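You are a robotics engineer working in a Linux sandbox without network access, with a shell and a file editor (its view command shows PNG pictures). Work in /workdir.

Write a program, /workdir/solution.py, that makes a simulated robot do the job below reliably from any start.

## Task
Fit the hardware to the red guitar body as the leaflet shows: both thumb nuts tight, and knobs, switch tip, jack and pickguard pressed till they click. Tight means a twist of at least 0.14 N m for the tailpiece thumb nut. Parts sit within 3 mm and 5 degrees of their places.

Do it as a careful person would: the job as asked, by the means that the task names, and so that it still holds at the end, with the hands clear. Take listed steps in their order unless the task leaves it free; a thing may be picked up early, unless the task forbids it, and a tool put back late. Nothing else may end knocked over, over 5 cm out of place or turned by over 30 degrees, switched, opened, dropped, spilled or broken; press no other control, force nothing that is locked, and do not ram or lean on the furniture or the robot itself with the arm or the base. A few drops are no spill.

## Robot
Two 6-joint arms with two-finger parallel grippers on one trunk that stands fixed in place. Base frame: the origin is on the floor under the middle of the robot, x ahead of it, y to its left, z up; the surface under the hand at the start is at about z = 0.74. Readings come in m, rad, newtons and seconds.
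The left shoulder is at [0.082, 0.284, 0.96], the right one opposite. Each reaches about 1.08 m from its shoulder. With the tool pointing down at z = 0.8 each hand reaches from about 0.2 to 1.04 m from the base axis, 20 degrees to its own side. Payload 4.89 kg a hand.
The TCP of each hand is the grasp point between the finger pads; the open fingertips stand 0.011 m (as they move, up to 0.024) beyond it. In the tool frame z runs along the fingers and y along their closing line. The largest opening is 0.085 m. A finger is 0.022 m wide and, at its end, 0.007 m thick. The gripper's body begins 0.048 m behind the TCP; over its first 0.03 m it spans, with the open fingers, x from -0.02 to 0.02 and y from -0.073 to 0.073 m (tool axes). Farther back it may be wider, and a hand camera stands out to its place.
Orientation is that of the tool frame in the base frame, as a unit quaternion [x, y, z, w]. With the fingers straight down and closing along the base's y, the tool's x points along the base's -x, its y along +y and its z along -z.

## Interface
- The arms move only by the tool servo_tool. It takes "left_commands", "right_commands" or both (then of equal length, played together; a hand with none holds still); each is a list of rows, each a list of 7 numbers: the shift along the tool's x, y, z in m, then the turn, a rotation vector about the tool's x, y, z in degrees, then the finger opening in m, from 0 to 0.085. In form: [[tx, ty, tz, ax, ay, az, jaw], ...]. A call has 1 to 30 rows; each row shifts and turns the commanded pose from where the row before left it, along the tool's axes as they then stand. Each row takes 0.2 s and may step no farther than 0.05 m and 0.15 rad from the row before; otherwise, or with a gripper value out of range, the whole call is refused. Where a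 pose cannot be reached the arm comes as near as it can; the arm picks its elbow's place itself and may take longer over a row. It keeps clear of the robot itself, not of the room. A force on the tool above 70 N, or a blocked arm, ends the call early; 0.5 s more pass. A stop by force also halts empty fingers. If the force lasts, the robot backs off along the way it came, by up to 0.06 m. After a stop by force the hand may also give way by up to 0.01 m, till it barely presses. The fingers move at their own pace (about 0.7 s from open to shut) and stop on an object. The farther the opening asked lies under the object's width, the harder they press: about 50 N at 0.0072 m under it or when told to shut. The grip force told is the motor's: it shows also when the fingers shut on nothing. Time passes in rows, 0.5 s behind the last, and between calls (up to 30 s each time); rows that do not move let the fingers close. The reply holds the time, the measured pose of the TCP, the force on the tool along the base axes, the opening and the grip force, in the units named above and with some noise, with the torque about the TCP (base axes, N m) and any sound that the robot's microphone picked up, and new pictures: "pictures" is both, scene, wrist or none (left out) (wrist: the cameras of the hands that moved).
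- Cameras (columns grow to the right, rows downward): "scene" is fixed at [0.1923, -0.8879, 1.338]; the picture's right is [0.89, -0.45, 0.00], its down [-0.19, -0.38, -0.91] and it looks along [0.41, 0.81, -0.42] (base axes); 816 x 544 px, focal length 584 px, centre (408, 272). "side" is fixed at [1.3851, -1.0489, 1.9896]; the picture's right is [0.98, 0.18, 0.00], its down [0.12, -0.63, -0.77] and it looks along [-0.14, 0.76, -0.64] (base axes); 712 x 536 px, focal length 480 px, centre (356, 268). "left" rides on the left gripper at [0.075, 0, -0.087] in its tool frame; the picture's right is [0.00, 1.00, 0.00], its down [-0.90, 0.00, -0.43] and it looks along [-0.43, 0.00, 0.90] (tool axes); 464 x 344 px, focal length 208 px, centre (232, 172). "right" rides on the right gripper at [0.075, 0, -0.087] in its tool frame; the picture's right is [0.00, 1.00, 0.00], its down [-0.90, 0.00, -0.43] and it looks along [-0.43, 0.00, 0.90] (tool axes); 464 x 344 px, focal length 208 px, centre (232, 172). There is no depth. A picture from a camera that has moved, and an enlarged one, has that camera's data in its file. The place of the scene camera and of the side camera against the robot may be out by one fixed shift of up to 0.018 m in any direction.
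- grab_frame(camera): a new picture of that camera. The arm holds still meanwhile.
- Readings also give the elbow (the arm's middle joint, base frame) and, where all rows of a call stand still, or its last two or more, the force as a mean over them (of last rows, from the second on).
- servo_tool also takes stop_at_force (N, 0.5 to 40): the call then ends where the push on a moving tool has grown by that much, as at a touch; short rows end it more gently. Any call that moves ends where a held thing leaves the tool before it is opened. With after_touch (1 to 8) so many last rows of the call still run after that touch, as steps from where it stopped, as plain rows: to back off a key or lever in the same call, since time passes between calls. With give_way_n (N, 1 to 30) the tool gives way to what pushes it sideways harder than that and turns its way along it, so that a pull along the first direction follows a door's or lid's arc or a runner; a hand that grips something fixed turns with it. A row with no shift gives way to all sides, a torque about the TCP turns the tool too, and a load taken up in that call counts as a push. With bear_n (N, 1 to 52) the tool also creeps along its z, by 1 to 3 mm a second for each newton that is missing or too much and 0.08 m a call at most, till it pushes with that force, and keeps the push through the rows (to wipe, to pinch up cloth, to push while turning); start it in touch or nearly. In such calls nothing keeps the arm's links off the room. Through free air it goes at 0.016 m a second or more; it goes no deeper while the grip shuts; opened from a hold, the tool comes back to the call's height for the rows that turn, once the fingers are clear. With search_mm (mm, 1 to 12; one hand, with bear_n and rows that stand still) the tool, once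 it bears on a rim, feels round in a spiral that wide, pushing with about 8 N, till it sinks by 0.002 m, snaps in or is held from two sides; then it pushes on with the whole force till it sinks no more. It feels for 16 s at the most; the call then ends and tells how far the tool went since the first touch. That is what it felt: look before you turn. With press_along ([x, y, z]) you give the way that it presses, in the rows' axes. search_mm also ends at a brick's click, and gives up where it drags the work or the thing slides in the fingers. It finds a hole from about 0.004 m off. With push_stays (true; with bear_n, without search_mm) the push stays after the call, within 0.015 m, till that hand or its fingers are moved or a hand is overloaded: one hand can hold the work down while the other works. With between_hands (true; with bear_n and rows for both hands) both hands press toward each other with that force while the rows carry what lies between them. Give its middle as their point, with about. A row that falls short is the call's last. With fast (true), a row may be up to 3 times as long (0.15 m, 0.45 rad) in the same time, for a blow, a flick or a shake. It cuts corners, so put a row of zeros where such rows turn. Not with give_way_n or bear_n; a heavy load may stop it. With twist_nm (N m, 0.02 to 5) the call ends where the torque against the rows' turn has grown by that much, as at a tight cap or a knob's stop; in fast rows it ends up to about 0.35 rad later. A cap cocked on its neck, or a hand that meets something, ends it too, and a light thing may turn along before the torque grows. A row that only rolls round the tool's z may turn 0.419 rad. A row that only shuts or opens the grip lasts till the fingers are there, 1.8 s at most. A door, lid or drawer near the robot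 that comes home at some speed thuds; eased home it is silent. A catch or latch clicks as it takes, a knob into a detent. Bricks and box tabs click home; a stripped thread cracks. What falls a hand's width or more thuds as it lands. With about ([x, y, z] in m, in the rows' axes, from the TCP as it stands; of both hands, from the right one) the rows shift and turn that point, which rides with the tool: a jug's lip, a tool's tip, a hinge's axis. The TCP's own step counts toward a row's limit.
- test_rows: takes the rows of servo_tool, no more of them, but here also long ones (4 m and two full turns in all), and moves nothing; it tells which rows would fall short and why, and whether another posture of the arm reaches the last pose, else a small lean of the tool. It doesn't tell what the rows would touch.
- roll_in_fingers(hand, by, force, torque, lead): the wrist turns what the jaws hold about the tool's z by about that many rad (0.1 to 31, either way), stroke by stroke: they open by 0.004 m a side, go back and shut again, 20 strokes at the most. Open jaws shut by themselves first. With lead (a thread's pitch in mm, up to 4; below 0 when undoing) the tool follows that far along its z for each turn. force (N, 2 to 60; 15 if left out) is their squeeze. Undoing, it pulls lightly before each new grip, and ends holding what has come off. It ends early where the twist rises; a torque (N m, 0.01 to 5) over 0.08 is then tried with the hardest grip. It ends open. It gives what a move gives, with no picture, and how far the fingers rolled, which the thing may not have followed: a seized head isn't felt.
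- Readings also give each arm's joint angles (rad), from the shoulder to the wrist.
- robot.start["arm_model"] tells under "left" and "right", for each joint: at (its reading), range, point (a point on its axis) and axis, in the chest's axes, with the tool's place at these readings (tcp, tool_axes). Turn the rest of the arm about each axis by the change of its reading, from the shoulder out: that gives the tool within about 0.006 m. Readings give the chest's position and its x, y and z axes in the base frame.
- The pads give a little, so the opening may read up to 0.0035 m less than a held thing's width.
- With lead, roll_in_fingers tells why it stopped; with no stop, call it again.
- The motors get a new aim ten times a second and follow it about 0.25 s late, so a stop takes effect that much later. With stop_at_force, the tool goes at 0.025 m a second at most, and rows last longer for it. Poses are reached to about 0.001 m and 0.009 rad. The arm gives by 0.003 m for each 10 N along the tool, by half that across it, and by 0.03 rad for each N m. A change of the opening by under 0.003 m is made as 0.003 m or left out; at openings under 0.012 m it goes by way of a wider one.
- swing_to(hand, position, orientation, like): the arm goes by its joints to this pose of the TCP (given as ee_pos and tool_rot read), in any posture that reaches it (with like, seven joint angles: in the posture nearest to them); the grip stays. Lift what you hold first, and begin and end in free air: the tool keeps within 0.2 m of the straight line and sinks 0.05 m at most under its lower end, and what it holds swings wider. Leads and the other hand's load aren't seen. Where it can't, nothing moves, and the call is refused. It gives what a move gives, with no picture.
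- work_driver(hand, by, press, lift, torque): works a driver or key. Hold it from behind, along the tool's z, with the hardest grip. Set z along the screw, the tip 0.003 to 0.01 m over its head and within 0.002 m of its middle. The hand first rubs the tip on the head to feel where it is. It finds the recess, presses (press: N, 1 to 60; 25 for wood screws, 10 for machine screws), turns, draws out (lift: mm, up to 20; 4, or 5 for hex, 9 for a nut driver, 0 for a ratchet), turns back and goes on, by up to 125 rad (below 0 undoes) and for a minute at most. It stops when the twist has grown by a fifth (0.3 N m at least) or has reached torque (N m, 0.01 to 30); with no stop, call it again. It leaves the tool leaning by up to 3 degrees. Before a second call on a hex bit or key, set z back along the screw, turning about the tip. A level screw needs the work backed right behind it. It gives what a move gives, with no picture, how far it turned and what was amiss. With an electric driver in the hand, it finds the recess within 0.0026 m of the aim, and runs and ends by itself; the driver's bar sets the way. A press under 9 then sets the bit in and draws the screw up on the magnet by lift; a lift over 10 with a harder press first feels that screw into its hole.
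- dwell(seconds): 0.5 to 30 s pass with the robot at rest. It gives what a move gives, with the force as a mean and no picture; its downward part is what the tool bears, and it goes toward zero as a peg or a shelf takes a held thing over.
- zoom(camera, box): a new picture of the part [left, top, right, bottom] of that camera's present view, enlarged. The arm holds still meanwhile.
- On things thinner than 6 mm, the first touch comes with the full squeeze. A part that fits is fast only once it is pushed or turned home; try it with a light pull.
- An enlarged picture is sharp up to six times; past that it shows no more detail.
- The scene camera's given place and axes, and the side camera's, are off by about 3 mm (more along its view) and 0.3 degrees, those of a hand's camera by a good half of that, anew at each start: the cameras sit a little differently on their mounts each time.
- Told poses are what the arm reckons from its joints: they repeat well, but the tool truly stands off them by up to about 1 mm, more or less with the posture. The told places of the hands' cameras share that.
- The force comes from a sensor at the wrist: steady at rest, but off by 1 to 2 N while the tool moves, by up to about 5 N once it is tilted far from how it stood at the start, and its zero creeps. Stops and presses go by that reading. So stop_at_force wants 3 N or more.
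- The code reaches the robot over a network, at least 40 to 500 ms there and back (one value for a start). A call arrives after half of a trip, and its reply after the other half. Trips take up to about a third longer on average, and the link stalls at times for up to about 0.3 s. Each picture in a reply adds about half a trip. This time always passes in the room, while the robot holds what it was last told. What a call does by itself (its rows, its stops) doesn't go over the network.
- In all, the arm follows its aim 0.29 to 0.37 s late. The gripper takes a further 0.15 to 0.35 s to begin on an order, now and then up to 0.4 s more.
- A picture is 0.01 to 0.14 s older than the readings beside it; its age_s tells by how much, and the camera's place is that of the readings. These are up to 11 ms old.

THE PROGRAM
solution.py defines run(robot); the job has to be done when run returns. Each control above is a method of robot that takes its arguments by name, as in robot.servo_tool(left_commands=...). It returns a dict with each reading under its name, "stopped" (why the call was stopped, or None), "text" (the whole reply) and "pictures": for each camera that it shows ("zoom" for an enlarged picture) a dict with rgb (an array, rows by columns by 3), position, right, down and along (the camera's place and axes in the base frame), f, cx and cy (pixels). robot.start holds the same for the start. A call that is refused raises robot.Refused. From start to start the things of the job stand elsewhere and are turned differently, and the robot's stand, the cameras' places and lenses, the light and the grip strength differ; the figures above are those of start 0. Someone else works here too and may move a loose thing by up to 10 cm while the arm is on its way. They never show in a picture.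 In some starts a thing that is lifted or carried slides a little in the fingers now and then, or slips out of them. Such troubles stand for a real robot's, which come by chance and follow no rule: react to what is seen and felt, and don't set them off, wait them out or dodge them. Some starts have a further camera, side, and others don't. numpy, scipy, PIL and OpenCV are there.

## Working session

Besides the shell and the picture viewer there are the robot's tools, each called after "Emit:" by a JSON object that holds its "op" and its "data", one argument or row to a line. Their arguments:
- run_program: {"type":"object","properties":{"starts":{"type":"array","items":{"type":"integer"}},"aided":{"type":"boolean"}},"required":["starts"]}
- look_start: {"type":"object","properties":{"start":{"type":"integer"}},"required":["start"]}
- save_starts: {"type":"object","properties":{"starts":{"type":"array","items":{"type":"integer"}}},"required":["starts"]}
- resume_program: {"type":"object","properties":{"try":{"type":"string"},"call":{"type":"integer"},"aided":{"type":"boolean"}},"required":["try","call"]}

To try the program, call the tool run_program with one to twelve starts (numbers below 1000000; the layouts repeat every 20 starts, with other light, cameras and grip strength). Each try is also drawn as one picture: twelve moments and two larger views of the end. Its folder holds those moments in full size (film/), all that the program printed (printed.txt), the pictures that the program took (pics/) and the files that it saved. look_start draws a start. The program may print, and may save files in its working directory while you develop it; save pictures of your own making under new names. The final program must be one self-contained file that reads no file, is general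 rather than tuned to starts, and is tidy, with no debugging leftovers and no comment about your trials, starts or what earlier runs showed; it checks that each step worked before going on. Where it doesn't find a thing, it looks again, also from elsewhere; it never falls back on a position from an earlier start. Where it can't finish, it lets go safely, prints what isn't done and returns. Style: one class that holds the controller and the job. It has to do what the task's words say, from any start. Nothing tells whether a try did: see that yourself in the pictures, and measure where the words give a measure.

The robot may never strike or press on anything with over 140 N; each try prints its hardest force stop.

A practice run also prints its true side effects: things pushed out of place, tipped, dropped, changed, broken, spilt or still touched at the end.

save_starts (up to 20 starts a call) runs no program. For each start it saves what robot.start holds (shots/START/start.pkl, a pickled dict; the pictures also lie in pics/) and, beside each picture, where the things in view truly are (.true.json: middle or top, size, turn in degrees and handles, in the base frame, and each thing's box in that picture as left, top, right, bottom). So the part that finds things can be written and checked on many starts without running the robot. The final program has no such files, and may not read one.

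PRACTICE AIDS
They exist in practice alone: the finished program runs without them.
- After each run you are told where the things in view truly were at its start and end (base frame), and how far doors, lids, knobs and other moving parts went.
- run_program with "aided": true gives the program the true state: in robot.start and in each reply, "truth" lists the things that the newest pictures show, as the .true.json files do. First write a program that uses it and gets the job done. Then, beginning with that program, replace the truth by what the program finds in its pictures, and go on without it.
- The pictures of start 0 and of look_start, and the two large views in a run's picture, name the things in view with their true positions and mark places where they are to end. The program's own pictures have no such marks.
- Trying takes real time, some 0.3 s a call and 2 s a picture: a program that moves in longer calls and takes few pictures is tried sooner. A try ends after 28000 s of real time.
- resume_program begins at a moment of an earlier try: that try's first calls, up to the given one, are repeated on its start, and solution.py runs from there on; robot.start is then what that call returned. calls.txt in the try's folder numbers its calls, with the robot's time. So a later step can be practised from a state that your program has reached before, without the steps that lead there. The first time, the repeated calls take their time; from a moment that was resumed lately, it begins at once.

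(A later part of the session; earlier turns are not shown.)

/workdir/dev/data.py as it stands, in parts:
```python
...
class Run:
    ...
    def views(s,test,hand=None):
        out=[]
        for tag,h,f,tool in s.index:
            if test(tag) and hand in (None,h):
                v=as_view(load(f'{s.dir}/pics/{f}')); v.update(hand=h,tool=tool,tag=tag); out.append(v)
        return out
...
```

View /workdir/view/a.png

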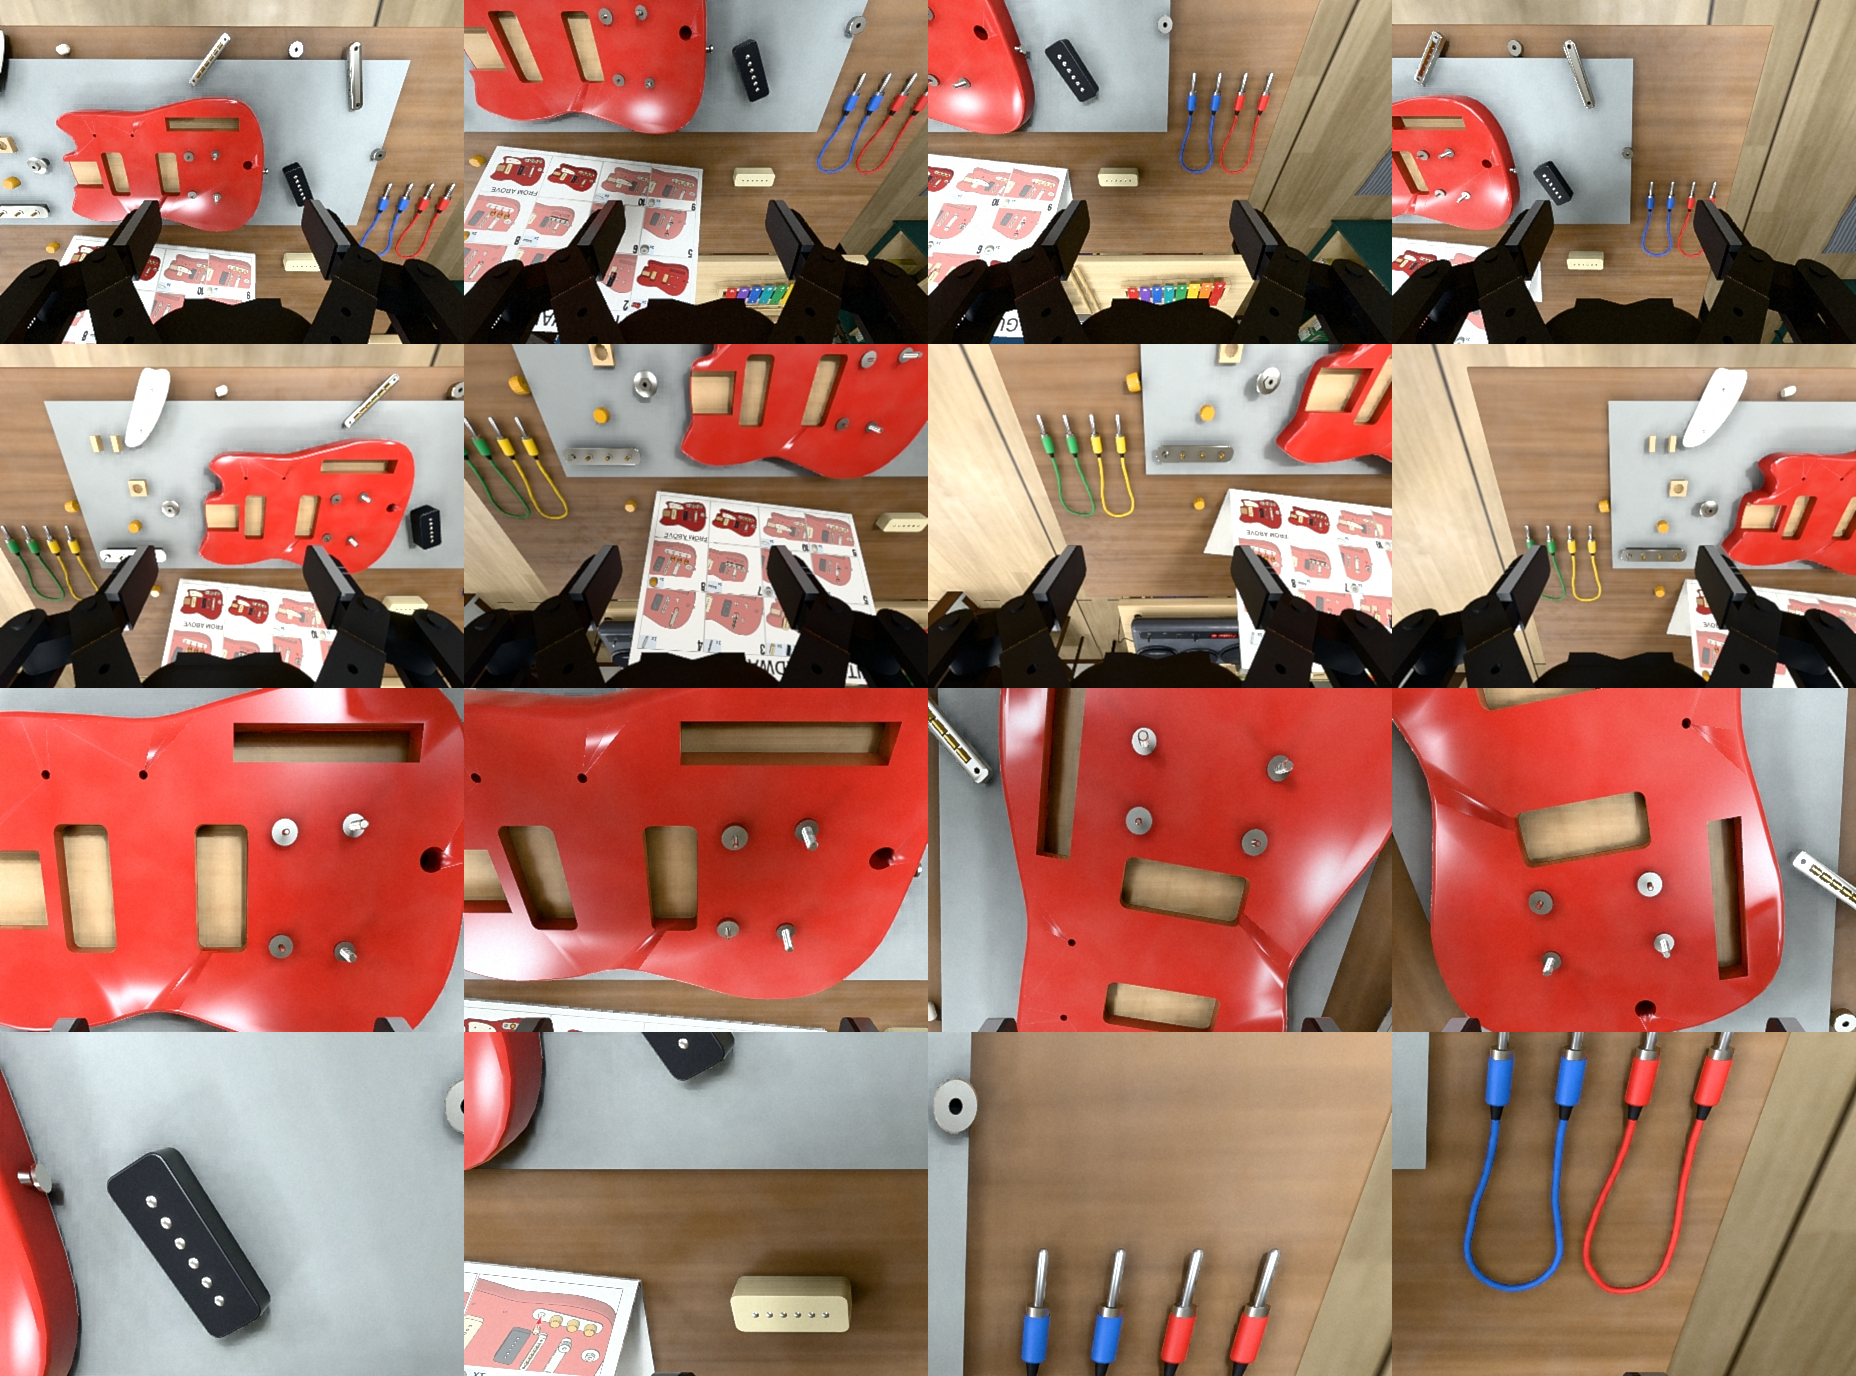

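Emit:
{"op": "run_program", "data": {
  "starts": [21,22,23,24,25,26,28,35,36,37,38,34],
  "aided": true
}}

```text
start 21: the program crashed; ended at 29 s after 37 calls; force stops 0; side effects: none; picture: runs/007_start21/film.png
truly, at the start (base frame, m): cream bar pickup middle [0.772, 0.317, 0.761], turned -165.0 degrees; black bar pickup middle [0.924, 0.267, 0.752], turned 90.0 degrees; six-saddle bridge middle [0.549, -0.007, 0.754], turned -153.0 degrees; stop tailpiece middle [0.571, 0.372, 0.754], turned -79.0 degrees; control plate middle [0.83, -0.325, 0.764], turned -90.0 degrees; amber control knob middle [0.767, -0.296, 0.757], turned -40.0 degrees; amber control knob middle [0.963, -0.266, 0.748], turned -92.0 degrees; amber control knob middle [0.87, -0.421, 0.748], turned 171.0 degrees; tailpiece thumb nut middle [0.547, 0.128, 0.75], turned 13.0 degrees; tailpiece thumb nut middle [0.575, 0.319, 0.754], turned 119.0 degrees; switch tip middle [0.584, -0.145, 0.755], turned 92.0 degrees; output jack cup middle [0.721, -0.31, 0.762], turned 6.0 degrees; raised pickguard middle [0.619, -0.417, 0.753], turned 48.0 degrees; half-size guitar body middle [0.734, -0.005, 0.779], turned -90.0 degrees; guitar work board middle [0.715, -0.01, 0.752], turned -90.0 degrees; blue patch plug middle [0.805, 0.432, 0.747], turned -90.0 degrees
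truly, at the end (base frame, m): cream bar pickup middle [0.772, 0.317, 0.761], turned -165.0 degrees; black bar pickup middle [0.924, 0.267, 0.752], turned 90.0 degrees; six-saddle bridge middle [0.549, -0.007, 0.754], turned -153.0 degrees; stop tailpiece middle [0.571, 0.372, 0.754], turned -79.0 degrees; control plate middle [0.83, -0.325, 0.764], turned -90.0 degrees; amber control knob middle [0.767, -0.296, 0.757], turned -40.0 degrees; amber control knob middle [0.963, -0.266, 0.748], turned -92.0 degrees; amber control knob middle [0.87, -0.421, 0.748], turned 171.0 degrees; tailpiece thumb nut middle [0.547, 0.128, 0.75], turned 13.0 degrees; tailpiece thumb nut middle [0.575, 0.319, 0.754], turned 119.0 degrees; switch tip middle [0.584, -0.145, 0.755], turned 92.0 degrees; output jack cup middle [0.721, -0.31, 0.762], turned 6.0 degrees; raised pickguard middle [0.619, -0.417, 0.753], turned 48.0 degrees; blue patch plug middle [0.805, 0.432, 0.747], turned -90.0 degrees; blue patch plug middle [0.805, 0.474, 0.747], turned -90.0 degrees; red patch plug middle [0.805, 0.516, 0.747], turned -90.0 degrees
Traceback (most recent call last):
  File "solution.py", line 138, in run
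    parts=[t for t in T.values() if t['centre'][1]*sg>(B[1]-0.07)*sg and not any(w in t['name'] for w in('patch','guitar')) and max(t['size'])<0.14]
                                                                                                                                    ~^^^^^^^^
KeyError: 'size'

start 22: the program ran to its end; ended at 183 s after 125 calls; force stops 0; side effects: none; picture: runs/007_start22/film.png
truly, at the start (base frame, m): cream bar pickup middle [0.862, 0.246, 0.761], turned 11.0 degrees; black bar pickup middle [0.791, 0.365, 0.761], turned -176.0 degrees; six-saddle bridge middle [0.675, 0.268, 0.755], turned -177.0 degrees; stop tailpiece middle [0.558, 0.295, 0.754], turned 119.0 degrees; control plate middle [0.97, -0.298, 0.755], turned 129.0 degrees; amber control knob middle [0.841, -0.269, 0.757], turned 123.0 degrees; amber control knob middle [0.76, -0.325, 0.757], turned -90.0 degrees; amber control knob middle [0.722, -0.404, 0.757], turned -62.0 degrees; tailpiece thumb nut middle [0.542, 0.162, 0.75], turned 95.0 degrees; tailpiece thumb nut middle [0.643, 0.259, 0.754], turned -84.0 degrees; switch tip middle [0.792, -0.334, 0.755], turned 127.0 degrees; output jack cup middle [0.672, -0.261, 0.762], turned 158.0 degrees; raised pickguard middle [0.573, -0.35, 0.757], turned -45.0 degrees; blue patch plug middle [0.805, 0.432, 0.747], turned -90.0 degrees; half-size guitar body middle [0.734, -0.005, 0.779], turned -90.0 degrees; guitar work board middle [0.715, -0.01, 0.752], turned -90.0 degrees
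truly, at the end (base frame, m): cream bar pickup middle [0.862, 0.246, 0.761], turned 11.0 degrees; black bar pickup middle [0.791, 0.365, 0.761], turned -176.0 degrees; six-saddle bridge middle [0.675, 0.268, 0.755], turned -177.0 degrees; stop tailpiece middle [0.558, 0.295, 0.754], turned 119.0 degrees; control plate middle [0.97, -0.298, 0.755], turned 129.0 degrees; amber control knob middle [0.841, -0.269, 0.757], turned 123.0 degrees; amber control knob middle [0.76, -0.325, 0.757], turned -90.0 degrees; amber control knob middle [0.722, -0.404, 0.757], turned -62.0 degrees; tailpiece thumb nut middle [0.542, 0.162, 0.75], turned 95.0 degrees; tailpiece thumb nut middle [0.643, 0.259, 0.754], turned -84.0 degrees; switch tip middle [0.792, -0.334, 0.755], turned 127.0 degrees; output jack cup middle [0.672, -0.261, 0.762], turned 158.0 degrees; raised pickguard middle [0.573, -0.35, 0.757], turned -45.0 degrees; yellow patch plug middle [0.805, -0.494, 0.747], turned -90.0 degrees; green patch plug middle [0.805, -0.536, 0.747], turned -90.0 degrees; red patch plug middle [0.805, 0.516, 0.747], turned -90.0 degrees

start 23: the program ran to its end; ended at 132 s after 121 calls; force stops 0; side effects: none; picture: runs/007_start23/film.png
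truly, at the start (base frame, m): cream bar pickup middle [1.013, 0.284, 0.752], turned -59.0 degrees; black bar pickup middle [0.822, 0.363, 0.761], turned -23.0 degrees; six-saddle bridge middle [0.694, 0.259, 0.755], turned -76.0 degrees; stop tailpiece middle [0.625, 0.16, 0.754], turned 1.0 degrees; control plate middle [0.935, -0.294, 0.763], turned 178.0 degrees; amber control knob middle [0.81, -0.265, 0.757], turned -90.0 degrees; amber control knob middle [0.841, -0.332, 0.757], turned 92.0 degrees; amber control knob middle [0.774, -0.421, 0.752], turned 7.0 degrees; tailpiece thumb nut middle [0.64, 0.343, 0.754], turned -77.0 degrees; tailpiece thumb nut middle [0.595, 0.388, 0.75], turned 88.0 degrees; switch tip middle [0.951, -0.357, 0.746], turned -90.0 degrees; output jack cup middle [0.613, -0.143, 0.762], turned -90.0 degrees; raised pickguard middle [0.608, -0.357, 0.753], turned -59.0 degrees; guitar work board middle [0.765, -0.01, 0.752], turned -90.0 degrees; half-size guitar body middle [0.784, -0.005, 0.779], turned -90.0 degrees
truly, at the end (base frame, m): cream bar pickup middle [1.013, 0.284, 0.752], turned -59.0 degrees; black bar pickup middle [0.822, 0.363, 0.761], turned -23.0 degrees; six-saddle bridge middle [0.694, 0.259, 0.755], turned -76.0 degrees; stop tailpiece middle [0.625, 0.16, 0.754], turned 1.0 degrees; control plate middle [0.935, -0.294, 0.763], turned 178.0 degrees; amber control knob middle [0.81, -0.265, 0.757], turned -90.0 degrees; amber control knob middle [0.841, -0.332, 0.757], turned 92.0 degrees; amber control knob middle [0.774, -0.421, 0.752], turned 7.0 degrees; tailpiece thumb nut middle [0.64, 0.343, 0.754], turned -77.0 degrees; tailpiece thumb nut middle [0.595, 0.388, 0.75], turned 88.0 degrees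; switch tip middle [0.951, -0.357, 0.746], turned -90.0 degrees; output jack cup middle [0.613, -0.143, 0.762], turned -90.0 degrees; raised pickguard middle [0.608, -0.357, 0.753], turned -59.0 degrees
unreachable left [0.81642827 0.0094     0.95930116]
unreachable right [ 0.81508546 -0.0205266   0.95974206]

start 24: the program ran to its end; ended at 134 s after 125 calls; force stops 0; side effects: none; picture: runs/007_start24/film.png
truly, at the start (base frame, m): cream bar pickup middle [0.895, 0.198, 0.752], turned -4.0 degrees; black bar pickup middle [0.884, 0.333, 0.76], turned -76.0 degrees; six-saddle bridge middle [0.75, 0.355, 0.755], turned 118.0 degrees; stop tailpiece middle [0.55, 0.348, 0.753], turned -40.0 degrees; control plate middle [0.83, -0.325, 0.764], turned -90.0 degrees; amber control knob middle [0.959, -0.273, 0.748], turned 177.0 degrees; amber control knob middle [0.771, -0.272, 0.757], turned 79.0 degrees; amber control knob middle [0.667, -0.423, 0.748], turned 84.0 degrees; tailpiece thumb nut middle [0.591, 0.282, 0.754], turned -89.0 degrees; tailpiece thumb nut middle [0.684, 0.355, 0.754], turned 83.0 degrees; switch tip middle [0.882, -0.399, 0.746], turned 92.0 degrees; output jack cup middle [0.709, -0.254, 0.762], turned 25.0 degrees; raised pickguard middle [0.552, -0.405, 0.749], turned -46.0 degrees; blue patch plug middle [0.805, 0.432, 0.747], turned -90.0 degrees; blue patch plug middle [0.805, 0.474, 0.747], turned -90.0 degrees; red patch plug middle [0.805, 0.516, 0.747], turned -90.0 degrees
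truly, at the end (base frame, m): cream bar pickup middle [0.895, 0.198, 0.752], turned -4.0 degrees; black bar pickup middle [0.884, 0.333, 0.76], turned -76.0 degrees; six-saddle bridge middle [0.75, 0.355, 0.755], turned 118.0 degrees; stop tailpiece middle [0.55, 0.348, 0.753], turned -40.0 degrees; control plate middle [0.83, -0.325, 0.764], turned -90.0 degrees; amber control knob middle [0.959, -0.273, 0.748], turned 177.0 degrees; amber control knob middle [0.771, -0.272, 0.757], turned 79.0 degrees; amber control knob middle [0.667, -0.423, 0.748], turned 84.0 degrees; tailpiece thumb nut middle [0.591, 0.282, 0.754], turned -89.0 degrees; tailpiece thumb nut middle [0.684, 0.355, 0.754], turned 83.0 degrees; switch tip middle [0.882, -0.399, 0.746], turned 92.0 degrees; output jack cup middle [0.709, -0.254, 0.762], turned 25.0 degrees; raised pickguard middle [0.552, -0.405, 0.749], turned -46.0 degrees; yellow patch plug middle [0.805, -0.494, 0.747], turned -90.0 degrees; red patch plug middle [0.805, 0.516, 0.747], turned -90.0 degrees; blue patch plug middle [0.805, 0.474, 0.747], turned -90.0 degrees

start 25: the program ran to its end; ended at 107 s after 121 calls; force stops 0; side effects: none; picture: runs/007_start25/film.png
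truly, at the start (base frame, m): cream bar pickup middle [0.939, 0.239, 0.761], turned -57.0 degrees; black bar pickup middle [0.936, 0.365, 0.761], turned -176.0 degrees; six-saddle bridge middle [0.659, 0.37, 0.755], turned -60.0 degrees; stop tailpiece middle [0.803, 0.235, 0.754], turned 118.0 degrees; control plate middle [0.955, -0.275, 0.764], turned -135.0 degrees; amber control knob middle [0.86, -0.265, 0.757], turned -90.0 degrees; amber control knob middle [0.86, -0.325, 0.757], turned -90.0 degrees; amber control knob middle [0.788, -0.236, 0.757], turned -167.0 degrees; tailpiece thumb nut middle [0.714, 0.239, 0.754], turned 81.0 degrees; tailpiece thumb nut middle [0.642, 0.278, 0.75], turned 94.0 degrees; switch tip middle [0.706, -0.238, 0.755], turned 28.0 degrees; output jack cup middle [0.96, -0.369, 0.762], turned 136.0 degrees; raised pickguard middle [0.686, -0.34, 0.759], turned -165.0 degrees
truly, at the end (base frame, m): cream bar pickup middle [0.939, 0.239, 0.761], turned -57.0 degrees; black bar pickup middle [0.936, 0.365, 0.761], turned -176.0 degrees; six-saddle bridge middle [0.659, 0.37, 0.755], turned -60.0 degrees; stop tailpiece middle [0.803, 0.235, 0.754], turned 118.0 degrees; control plate middle [0.955, -0.275, 0.764], turned -135.0 degrees; amber control knob middle [0.86, -0.265, 0.757], turned -90.0 degrees; amber control knob middle [0.86, -0.325, 0.757], turned -90.0 degrees; amber control knob middle [0.788, -0.236, 0.757], turned -167.0 degrees; tailpiece thumb nut middle [0.714, 0.239, 0.754], turned 81.0 degrees; tailpiece thumb nut middle [0.642, 0.278, 0.75], turned 94.0 degrees; switch tip middle [0.706, -0.238, 0.755], turned 28.0 degrees; output jack cup middle [0.96, -0.369, 0.762], turned 136.0 degrees;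 raised pickguard middle [0.686, -0.34, 0.759], turned -165.0 degrees
unreachable left [0.86655944 0.01005182 0.95932695]
unreachable left [ 0.82056536 -0.01193553  0.96325966]
unreachable right [ 0.86521748 -0.0209      0.95992083]

start 26: the program ran to its end; ended at 110 s after 125 calls; force stops 0; side effects: none; picture: runs/007_start26/film.png
truly, at the start (base frame, m): cream bar pickup middle [0.821, 0.177, 0.761], turned -85.0 degrees; black bar pickup middle [0.885, 0.301, 0.759], turned 156.0 degrees; six-saddle bridge middle [0.56, 0.245, 0.755], turned -138.0 degrees; stop tailpiece middle [0.717, 0.324, 0.754], turned -116.0 degrees; control plate middle [0.85, -0.347, 0.764], turned -73.0 degrees; amber control knob middle [0.76, -0.315, 0.757], turned -90.0 degrees; amber control knob middle [0.968, -0.332, 0.748], turned 23.0 degrees; amber control knob middle [0.698, -0.381, 0.757], turned -169.0 degrees; tailpiece thumb nut middle [0.561, 0.312, 0.754], turned -173.0 degrees; tailpiece thumb nut middle [0.729, 0.211, 0.754], turned 139.0 degrees; switch tip middle [0.714, -0.296, 0.755], turned -132.0 degrees; output jack cup middle [0.815, -0.48, 0.755], turned -59.0 degrees; raised pickguard middle [0.566, -0.143, 0.757], turned -83.0 degrees; blue patch plug middle [0.805, 0.382, 0.747], turned -90.0 degrees; half-size guitar body middle [0.734, -0.055, 0.779], turned -90.0 degrees; guitar work board middle [0.715, -0.06, 0.752], turned -90.0 degrees
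truly, at the end (base frame, m): cream bar pickup middle [0.821, 0.177, 0.761], turned -85.0 degrees; black bar pickup middle [0.885, 0.301, 0.759], turned 156.0 degrees; six-saddle bridge middle [0.56, 0.245, 0.755], turned -138.0 degrees; stop tailpiece middle [0.717, 0.324, 0.754], turned -116.0 degrees; control plate middle [0.85, -0.347, 0.764], turned -73.0 degrees; amber control knob middle [0.76, -0.315, 0.757], turned -90.0 degrees; amber control knob middle [0.968, -0.332, 0.748], turned 23.0 degrees; amber control knob middle [0.698, -0.381, 0.757], turned -169.0 degrees; tailpiece thumb nut middle [0.561, 0.312, 0.754], turned -173.0 degrees; tailpiece thumb nut middle [0.729, 0.211, 0.754], turned 139.0 degrees; switch tip middle [0.714, -0.296, 0.755], turned -132.0 degrees; output jack cup middle [0.815, -0.48, 0.755], turned -59.0 degrees; raised pickguard middle [0.566, -0.143, 0.757], turned -83.0 degrees; yellow patch plug middle [0.805, -0.503, 0.747], turned -90.0 degrees; red patch plug middle [0.805, 0.508, 0.747], turned -90.0 degrees; red patch plug middle [0.805, 0.466, 0.747], turned -90.0 degrees

start 28: the program ran to its end; ended at 119 s after 125 calls; force stops 0; side effects: none; picture: runs/007_start28/film.png
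truly, at the start (base frame, m): cream bar pickup middle [0.783, 0.256, 0.761], turned -153.0 degrees; black bar pickup middle [0.81, 0.335, 0.761], turned -94.0 degrees; six-saddle bridge middle [0.82, 0.406, 0.746], turned -44.0 degrees; stop tailpiece middle [0.668, 0.391, 0.754], turned -8.0 degrees; control plate middle [0.882, -0.309, 0.764], turned -19.0 degrees; amber control knob middle [0.76, -0.265, 0.757], turned -90.0 degrees; amber control knob middle [0.768, -0.303, 0.757], turned -88.0 degrees; amber control knob middle [0.887, -0.401, 0.748], turned 138.0 degrees; tailpiece thumb nut middle [0.547, 0.238, 0.75], turned -44.0 degrees; tailpiece thumb nut middle [0.582, 0.164, 0.754], turned 0.0 degrees; switch tip middle [0.651, -0.225, 0.755], turned 113.0 degrees; output jack cup middle [0.62, -0.419, 0.753], turned 102.0 degrees; raised pickguard middle [0.566, -0.242, 0.753], turned 163.0 degrees; guitar work board middle [0.715, -0.01, 0.752], turned -90.0 degrees; half-size guitar body middle [0.734, -0.005, 0.779], turned -90.0 degrees; blue patch plug middle [0.805, 0.432, 0.747], turned -90.0 degrees
truly, at the end (base frame, m): cream bar pickup middle [0.783, 0.256, 0.761], turned -153.0 degrees; black bar pickup middle [0.81, 0.335, 0.761], turned -94.0 degrees; six-saddle bridge middle [0.82, 0.406, 0.746], turned -44.0 degrees; stop tailpiece middle [0.668, 0.391, 0.754], turned -8.0 degrees; control plate middle [0.882, -0.309, 0.764], turned -19.0 degrees; amber control knob middle [0.76, -0.265, 0.757], turned -90.0 degrees; amber control knob middle [0.768, -0.303, 0.757], turned -88.0 degrees; amber control knob middle [0.887, -0.401, 0.748], turned 138.0 degrees; tailpiece thumb nut middle [0.547, 0.238, 0.75], turned -44.0 degrees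; tailpiece thumb nut middle [0.582, 0.164, 0.754], turned 0.0 degrees; switch tip middle [0.651, -0.225, 0.755], turned 113.0 degrees; output jack cup middle [0.62, -0.419, 0.753], turned 102.0 degrees; raised pickguard middle [0.566, -0.242, 0.753], turned 163.0 degrees; yellow patch plug middle [0.805, -0.494, 0.747], turned -90.0 degrees; red patch plug middle [0.805, 0.516, 0.747], turned -90.0 degrees; blue patch plug middle [0.805, 0.474, 0.747], turned -90.0 degrees

start 35: the program ran to its end; ended at 117 s after 125 calls; force stops 0; side effects: none; picture: runs/007_start35/film.png
truly, at the start (base frame, m): cream bar pickup middle [0.888, 0.227, 0.759], turned -98.0 degrees; black bar pickup middle [0.871, 0.32, 0.761], turned 73.0 degrees; six-saddle bridge middle [0.589, 0.261, 0.755], turned 175.0 degrees; stop tailpiece middle [0.706, 0.26, 0.754], turned -31.0 degrees; control plate middle [0.83, -0.375, 0.764], turned -90.0 degrees; amber control knob middle [0.782, -0.369, 0.757], turned 25.0 degrees; amber control knob middle [0.889, -0.358, 0.75], turned 95.0 degrees; amber control knob middle [0.597, -0.472, 0.748], turned 10.0 degrees; tailpiece thumb nut middle [0.635, 0.196, 0.754], turned -158.0 degrees; tailpiece thumb nut middle [0.729, 0.17, 0.754], turned 175.0 degrees; switch tip middle [0.568, -0.303, 0.755], turned 77.0 degrees; output jack cup middle [0.751, -0.474, 0.753], turned 110.0 degrees; raised pickguard middle [0.664, -0.392, 0.757], turned 97.0 degrees; guitar work board middle [0.715, -0.06, 0.752], turned -90.0 degrees; half-size guitar body middle [0.734, -0.055, 0.779], turned -90.0 degrees; blue patch plug middle [0.805, 0.382, 0.747], turned -90.0 degrees
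truly, at the end (base frame, m): cream bar pickup middle [0.888, 0.227, 0.759], turned -98.0 degrees; black bar pickup middle [0.871, 0.32, 0.761], turned 73.0 degrees; six-saddle bridge middle [0.589, 0.261, 0.755], turned 175.0 degrees; stop tailpiece middle [0.706, 0.26, 0.754], turned -31.0 degrees; control plate middle [0.83, -0.375, 0.764], turned -90.0 degrees; amber control knob middle [0.782, -0.369, 0.757], turned 25.0 degrees; amber control knob middle [0.889, -0.358, 0.75], turned 95.0 degrees; amber control knob middle [0.597, -0.472, 0.748], turned 10.0 degrees; tailpiece thumb nut middle [0.635, 0.196, 0.754], turned -158.0 degrees; tailpiece thumb nut middle [0.729, 0.17, 0.754], turned 175.0 degrees; switch tip middle [0.568, -0.303, 0.755], turned 77.0 degrees; output jack cup middle [0.751, -0.474, 0.753], turned 110.0 degrees; raised pickguard middle [0.664, -0.392, 0.757], turned 97.0 degrees; yellow patch plug middle [0.805, -0.502, 0.747], turned -90.0 degrees; red patch plug middle [0.805, 0.508, 0.747], turned -90.0 degrees; yellow patch plug middle [0.805, -0.544, 0.747], turned -90.0 degrees

start 36: the program crashed; ended at 91 s after 92 calls; force stops 0; side effects: none; picture: runs/007_start36/film.png
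truly, at the start (base frame, m): cream bar pickup middle [0.86, 0.345, 0.761], turned -87.0 degrees; black bar pickup middle [0.921, 0.422, 0.761], turned 81.0 degrees; six-saddle bridge middle [0.625, 0.406, 0.755], turned 102.0 degrees; stop tailpiece middle [0.886, 0.489, 0.754], turned -103.0 degrees; control plate middle [0.88, -0.225, 0.764], turned -90.0 degrees; amber control knob middle [0.968, -0.185, 0.748], turned -82.0 degrees; amber control knob middle [0.81, -0.225, 0.757], turned -90.0 degrees; amber control knob middle [0.767, -0.229, 0.757], turned -6.0 degrees; tailpiece thumb nut middle [0.787, 0.33, 0.754], turned 69.0 degrees; tailpiece thumb nut middle [0.72, 0.351, 0.754], turned 107.0 degrees; switch tip middle [0.689, -0.261, 0.755], turned -36.0 degrees; output jack cup middle [0.593, -0.145, 0.753], turned -126.0 degrees; raised pickguard middle [0.613, -0.245, 0.758], turned 78.0 degrees; blue patch plug middle [0.855, 0.532, 0.747], turned -90.0 degrees; blue patch plug middle [0.855, 0.574, 0.747], turned -90.0 degrees; red patch plug middle [0.855, 0.616, 0.747], turned -90.0 degrees
truly, at the end (base frame, m): cream bar pickup middle [0.86, 0.345, 0.761], turned -87.0 degrees; black bar pickup middle [0.921, 0.422, 0.761], turned 81.0 degrees; six-saddle bridge middle [0.625, 0.406, 0.755], turned 102.0 degrees; stop tailpiece middle [0.886, 0.489, 0.754], turned -103.0 degrees; control plate middle [0.88, -0.225, 0.764], turned -90.0 degrees; amber control knob middle [0.968, -0.185, 0.748], turned -82.0 degrees; amber control knob middle [0.81, -0.225, 0.757], turned -90.0 degrees; amber control knob middle [0.767, -0.229, 0.757], turned -6.0 degrees; tailpiece thumb nut middle [0.787, 0.33, 0.754], turned 69.0 degrees; tailpiece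 thumb nut middle [0.72, 0.351, 0.754], turned 107.0 degrees; switch tip middle [0.689, -0.261, 0.755], turned -36.0 degrees; output jack cup middle [0.593, -0.145, 0.753], turned -126.0 degrees; raised pickguard middle [0.613, -0.245, 0.758], turned 78.0 degrees; yellow patch plug middle [0.855, -0.352, 0.747], turned -90.0 degrees; yellow patch plug middle [0.855, -0.394, 0.747], turned -90.0 degrees; green patch plug middle [0.855, -0.436, 0.747], turned -90.0 degrees
unreachable right [0.81498651 0.0796732  0.9597591 ]
unreachable right [0.77055752 0.10030756 0.96355308]
Traceback (most recent call last):
  File "solution.py", line 138, in run
    parts=[t for t in T.values() if t['centre'][1]*sg>(B[1]-0.07)*sg and not any(w in t['name'] for w in('patch','guitar')) and max(t['size'])<0.14]
                                                                                                                                    ~^^^^^^^^
KeyError: 'size'

start 37: the program ran to its end; ended at 144 s after 123 calls; force stops 0; side effects: none; picture: runs/007_start37/film.png
truly, at the start (base frame, m): cream bar pickup middle [0.847, 0.205, 0.761], turned -34.0 degrees; black bar pickup middle [0.945, 0.266, 0.757], turned 8.0 degrees; six-saddle bridge middle [0.641, 0.209, 0.755], turned 104.0 degrees; stop tailpiece middle [0.676, 0.339, 0.754], turned 99.0 degrees; control plate middle [0.955, -0.334, 0.761], turned 12.0 degrees; amber control knob middle [0.819, -0.332, 0.757], turned -89.0 degrees; amber control knob middle [0.858, -0.351, 0.757], turned 176.0 degrees; amber control knob middle [0.709, -0.473, 0.753], turned -99.0 degrees; tailpiece thumb nut middle [0.788, 0.291, 0.754], turned 50.0 degrees; tailpiece thumb nut middle [0.612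, 0.278, 0.754], turned 15.0 degrees; switch tip middle [0.611, -0.283, 0.755], turned 46.0 degrees; output jack cup middle [0.946, -0.471, 0.752], turned 59.0 degrees; raised pickguard middle [0.706, -0.35, 0.758], turned 161.0 degrees; guitar work board middle [0.765, -0.06, 0.752], turned -90.0 degrees; half-size guitar body middle [0.784, -0.055, 0.779], turned -90.0 degrees; blue patch plug middle [0.855, 0.382, 0.747], turned -90.0 degrees
truly, at the end (base frame, m): cream bar pickup middle [0.847, 0.205, 0.761], turned -34.0 degrees; black bar pickup middle [0.945, 0.266, 0.757], turned 8.0 degrees; six-saddle bridge middle [0.641, 0.209, 0.755], turned 104.0 degrees; stop tailpiece middle [0.676, 0.339, 0.754], turned 99.0 degrees; control plate middle [0.955, -0.334, 0.761], turned 12.0 degrees; amber control knob middle [0.819, -0.332, 0.757], turned -89.0 degrees; amber control knob middle [0.858, -0.351, 0.757], turned 176.0 degrees; amber control knob middle [0.709, -0.473, 0.753], turned -99.0 degrees; tailpiece thumb nut middle [0.788, 0.291, 0.754], turned 50.0 degrees; tailpiece thumb nut middle [0.612, 0.278, 0.754], turned 15.0 degrees; switch tip middle [0.611, -0.283, 0.755], turned 46.0 degrees; output jack cup middle [0.946, -0.471, 0.752], turned 59.0 degrees; raised pickguard middle [0.706, -0.35, 0.758], turned 161.0 degrees
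unreachable left [ 0.81488795 -0.0402518   0.95977585]

start 38: the program ran to its end; ended at 115 s after 125 calls; force stops 0; side effects: none; picture: runs/007_start38/film.png
truly, at the start (base frame, m): cream bar pickup middle [0.786, 0.265, 0.761], turned 78.0 degrees; black bar pickup middle [0.861, 0.339, 0.761], turned -87.0 degrees; six-saddle bridge middle [0.578, 0.244, 0.755], turned 173.0 degrees; stop tailpiece middle [0.617, 0.342, 0.754], turned 47.0 degrees; control plate middle [0.883, -0.317, 0.762], turned -80.0 degrees; amber control knob middle [0.804, -0.312, 0.757], turned -97.0 degrees; amber control knob middle [0.76, -0.325, 0.757], turned -90.0 degrees; amber control knob middle [0.74, -0.371, 0.757], turned -17.0 degrees; tailpiece thumb nut middle [0.693, 0.244, 0.754], turned -154.0 degrees; tailpiece thumb nut middle [0.775, 0.402, 0.745], turned -79.0 degrees; switch tip middle [0.713, -0.325, 0.755], turned -40.0 degrees; output jack cup middle [0.57, -0.159, 0.762], turned -41.0 degrees; raised pickguard middle [0.611, -0.295, 0.757], turned -27.0 degrees; half-size guitar body middle [0.734, -0.005, 0.779], turned -90.0 degrees; guitar work board middle [0.715, -0.01, 0.752], turned -90.0 degrees; blue patch plug middle [0.805, 0.432, 0.747], turned -90.0 degrees
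truly, at the end (base frame, m): cream bar pickup middle [0.786, 0.265, 0.761], turned 78.0 degrees; black bar pickup middle [0.861, 0.339, 0.761], turned -87.0 degrees; six-saddle bridge middle [0.578, 0.244, 0.755], turned 173.0 degrees; stop tailpiece middle [0.617, 0.342, 0.754], turned 47.0 degrees; control plate middle [0.883, -0.317, 0.762], turned -80.0 degrees; amber control knob middle [0.804, -0.312, 0.757], turned -97.0 degrees; amber control knob middle [0.76, -0.325, 0.757], turned -90.0 degrees; amber control knob middle [0.74, -0.371, 0.757], turned -17.0 degrees; tailpiece thumb nut middle [0.693, 0.244, 0.754], turned -154.0 degrees; tailpiece thumb nut middle [0.775, 0.402, 0.745], turned -79.0 degrees; switch tip middle [0.713, -0.325, 0.755], turned -40.0 degrees; output jack cup middle [0.57, -0.159, 0.762], turned -41.0 degrees; raised pickguard middle [0.611, -0.295, 0.757], turned -27.0 degrees; red patch plug middle [0.805, 0.516, 0.747], turned -90.0 degrees; yellow patch plug middle [0.805, -0.494, 0.747], turned -90.0 degrees; blue patch plug middle [0.805, 0.474, 0.747], turned -90.0 degrees

start 34: the program ran to its end; ended at 110 s after 123 calls; force stops 0; side effects: none; picture: runs/007_start34/film.png
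truly, at the start (base frame, m): cream bar pickup middle [0.972, 0.382, 0.752], turned -65.0 degrees; black bar pickup middle [0.854, 0.47, 0.761], turned 180.0 degrees; six-saddle bridge middle [0.606, 0.41, 0.755], turned -101.0 degrees; stop tailpiece middle [0.759, 0.453, 0.754], turned 46.0 degrees; control plate middle [0.89, -0.187, 0.763], turned 2.0 degrees; amber control knob middle [0.775, -0.178, 0.757], turned 18.0 degrees; amber control knob middle [0.791, -0.226, 0.757], turned -135.0 degrees; amber control knob middle [0.66, -0.269, 0.757], turned 180.0 degrees; tailpiece thumb nut middle [0.559, 0.343, 0.754], turned 10.0 degrees; tailpiece thumb nut middle [0.58, 0.473, 0.754], turned -47.0 degrees; switch tip middle [0.685, -0.121, 0.755], turned -25.0 degrees; output jack cup middle [0.7, -0.322, 0.753], turned 159.0 degrees; raised pickguard middle [0.588, -0.274, 0.757], turned 91.0 degrees; half-size guitar body middle [0.734, 0.095, 0.779], turned -90.0 degrees; guitar work board middle [0.715, 0.09, 0.752], turned -90.0 degrees; blue patch plug middle [0.805, 0.532, 0.747], turned -90.0 degrees
truly, at the end (base frame, m): cream bar pickup middle [0.972, 0.382, 0.752], turned -65.0 degrees; black bar pickup middle [0.854, 0.47, 0.761], turned 180.0 degrees; six-saddle bridge middle [0.606, 0.41, 0.755], turned -101.0 degrees; stop tailpiece middle [0.759, 0.453, 0.754], turned 46.0 degrees; control plate middle [0.89, -0.187, 0.763], turned 2.0 degrees; amber control knob middle [0.775, -0.178, 0.757], turned 18.0 degrees; amber control knob middle [0.791, -0.226, 0.757], turned -135.0 degrees; amber control knob middle [0.66, -0.269, 0.757], turned 180.0 degrees; tailpiece thumb nut middle [0.559, 0.343, 0.754], turned 10.0 degrees; tailpiece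 thumb nut middle [0.58, 0.473, 0.754], turned -47.0 degrees; switch tip middle [0.685, -0.121, 0.755], turned -25.0 degrees; output jack cup middle [0.7, -0.322, 0.753], turned 159.0 degrees; raised pickguard middle [0.588, -0.274, 0.757], turned 91.0 degrees; blue patch plug middle [0.805, 0.532, 0.747], turned -90.0 degrees; green patch plug middle [0.805, -0.478, 0.747], turned -90.0 degrees; green patch plug middle [0.805, -0.436, 0.747], turned -90.0 degrees
unreachable right [0.76685857 0.079277   0.95942982]
```

```bash
cd /workdir; cat >> dev/data.py <<'E'
def place(T,P): return np.asarray(P)@T[:3,:3].T+T[:3,3]
def project(v,P):
    L=place(np.linalg.inv(v['pose']),P); return v['f']*L[...,:2]/L[...,2:]+v['centre']
def flat(v,T,xr,yr,res,grid=0.01):
    """plane z=0 of T; x to the right, y up"""
    xs=np.arange(xr[0],xr[1],res); ys=np.arange(yr[1],yr[0],-res)
    X=np.stack([*np.meshgrid(xs,ys),np.zeros((len(ys),len(xs)))],-1)
    uv=(project(v,place(T,X))-0.5).astype(np.float32)
    im=cv2.remap(v['rgb'],uv[...,0],uv[...,1],cv2.INTER_CUBIC)
    if grid:
      for k in np.arange(-60,61)*grid:
        x=int(round((k-xr[0])/res)); y=int(round((yr[1]-k)/res)); c=(0,255,0) if abs(k/grid)%5<1e-6 or abs(k/grid)%5>4.99 else (0,160,255)
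        if 0<=x<im.shape[1]: im[::5,x]=c
        if 0<=y<im.shape[0]: im[y,::5]=c
    return im
E
python3 - <<'E'
import sys; sys.path.insert(0,'/workdir/dev')
from data import *
r=Run(0)
T=np.eye(4); T[:3,3]=[0.735,0,0.7885]; T[:3,:3]=[[0,1,0],[-1,0,0],[0,0,1]]
vs=r.views(lambda t:t==('cal',0))
a,b=[flat(v,T,(-0.2,0.2),(-0.14,0.14),0.0003) for v in vs]
a[:,700:]=b[:,700:]
cv2.imwrite('view/a.png',a[:,:,::-1])
E
```

```text
(no output)
```

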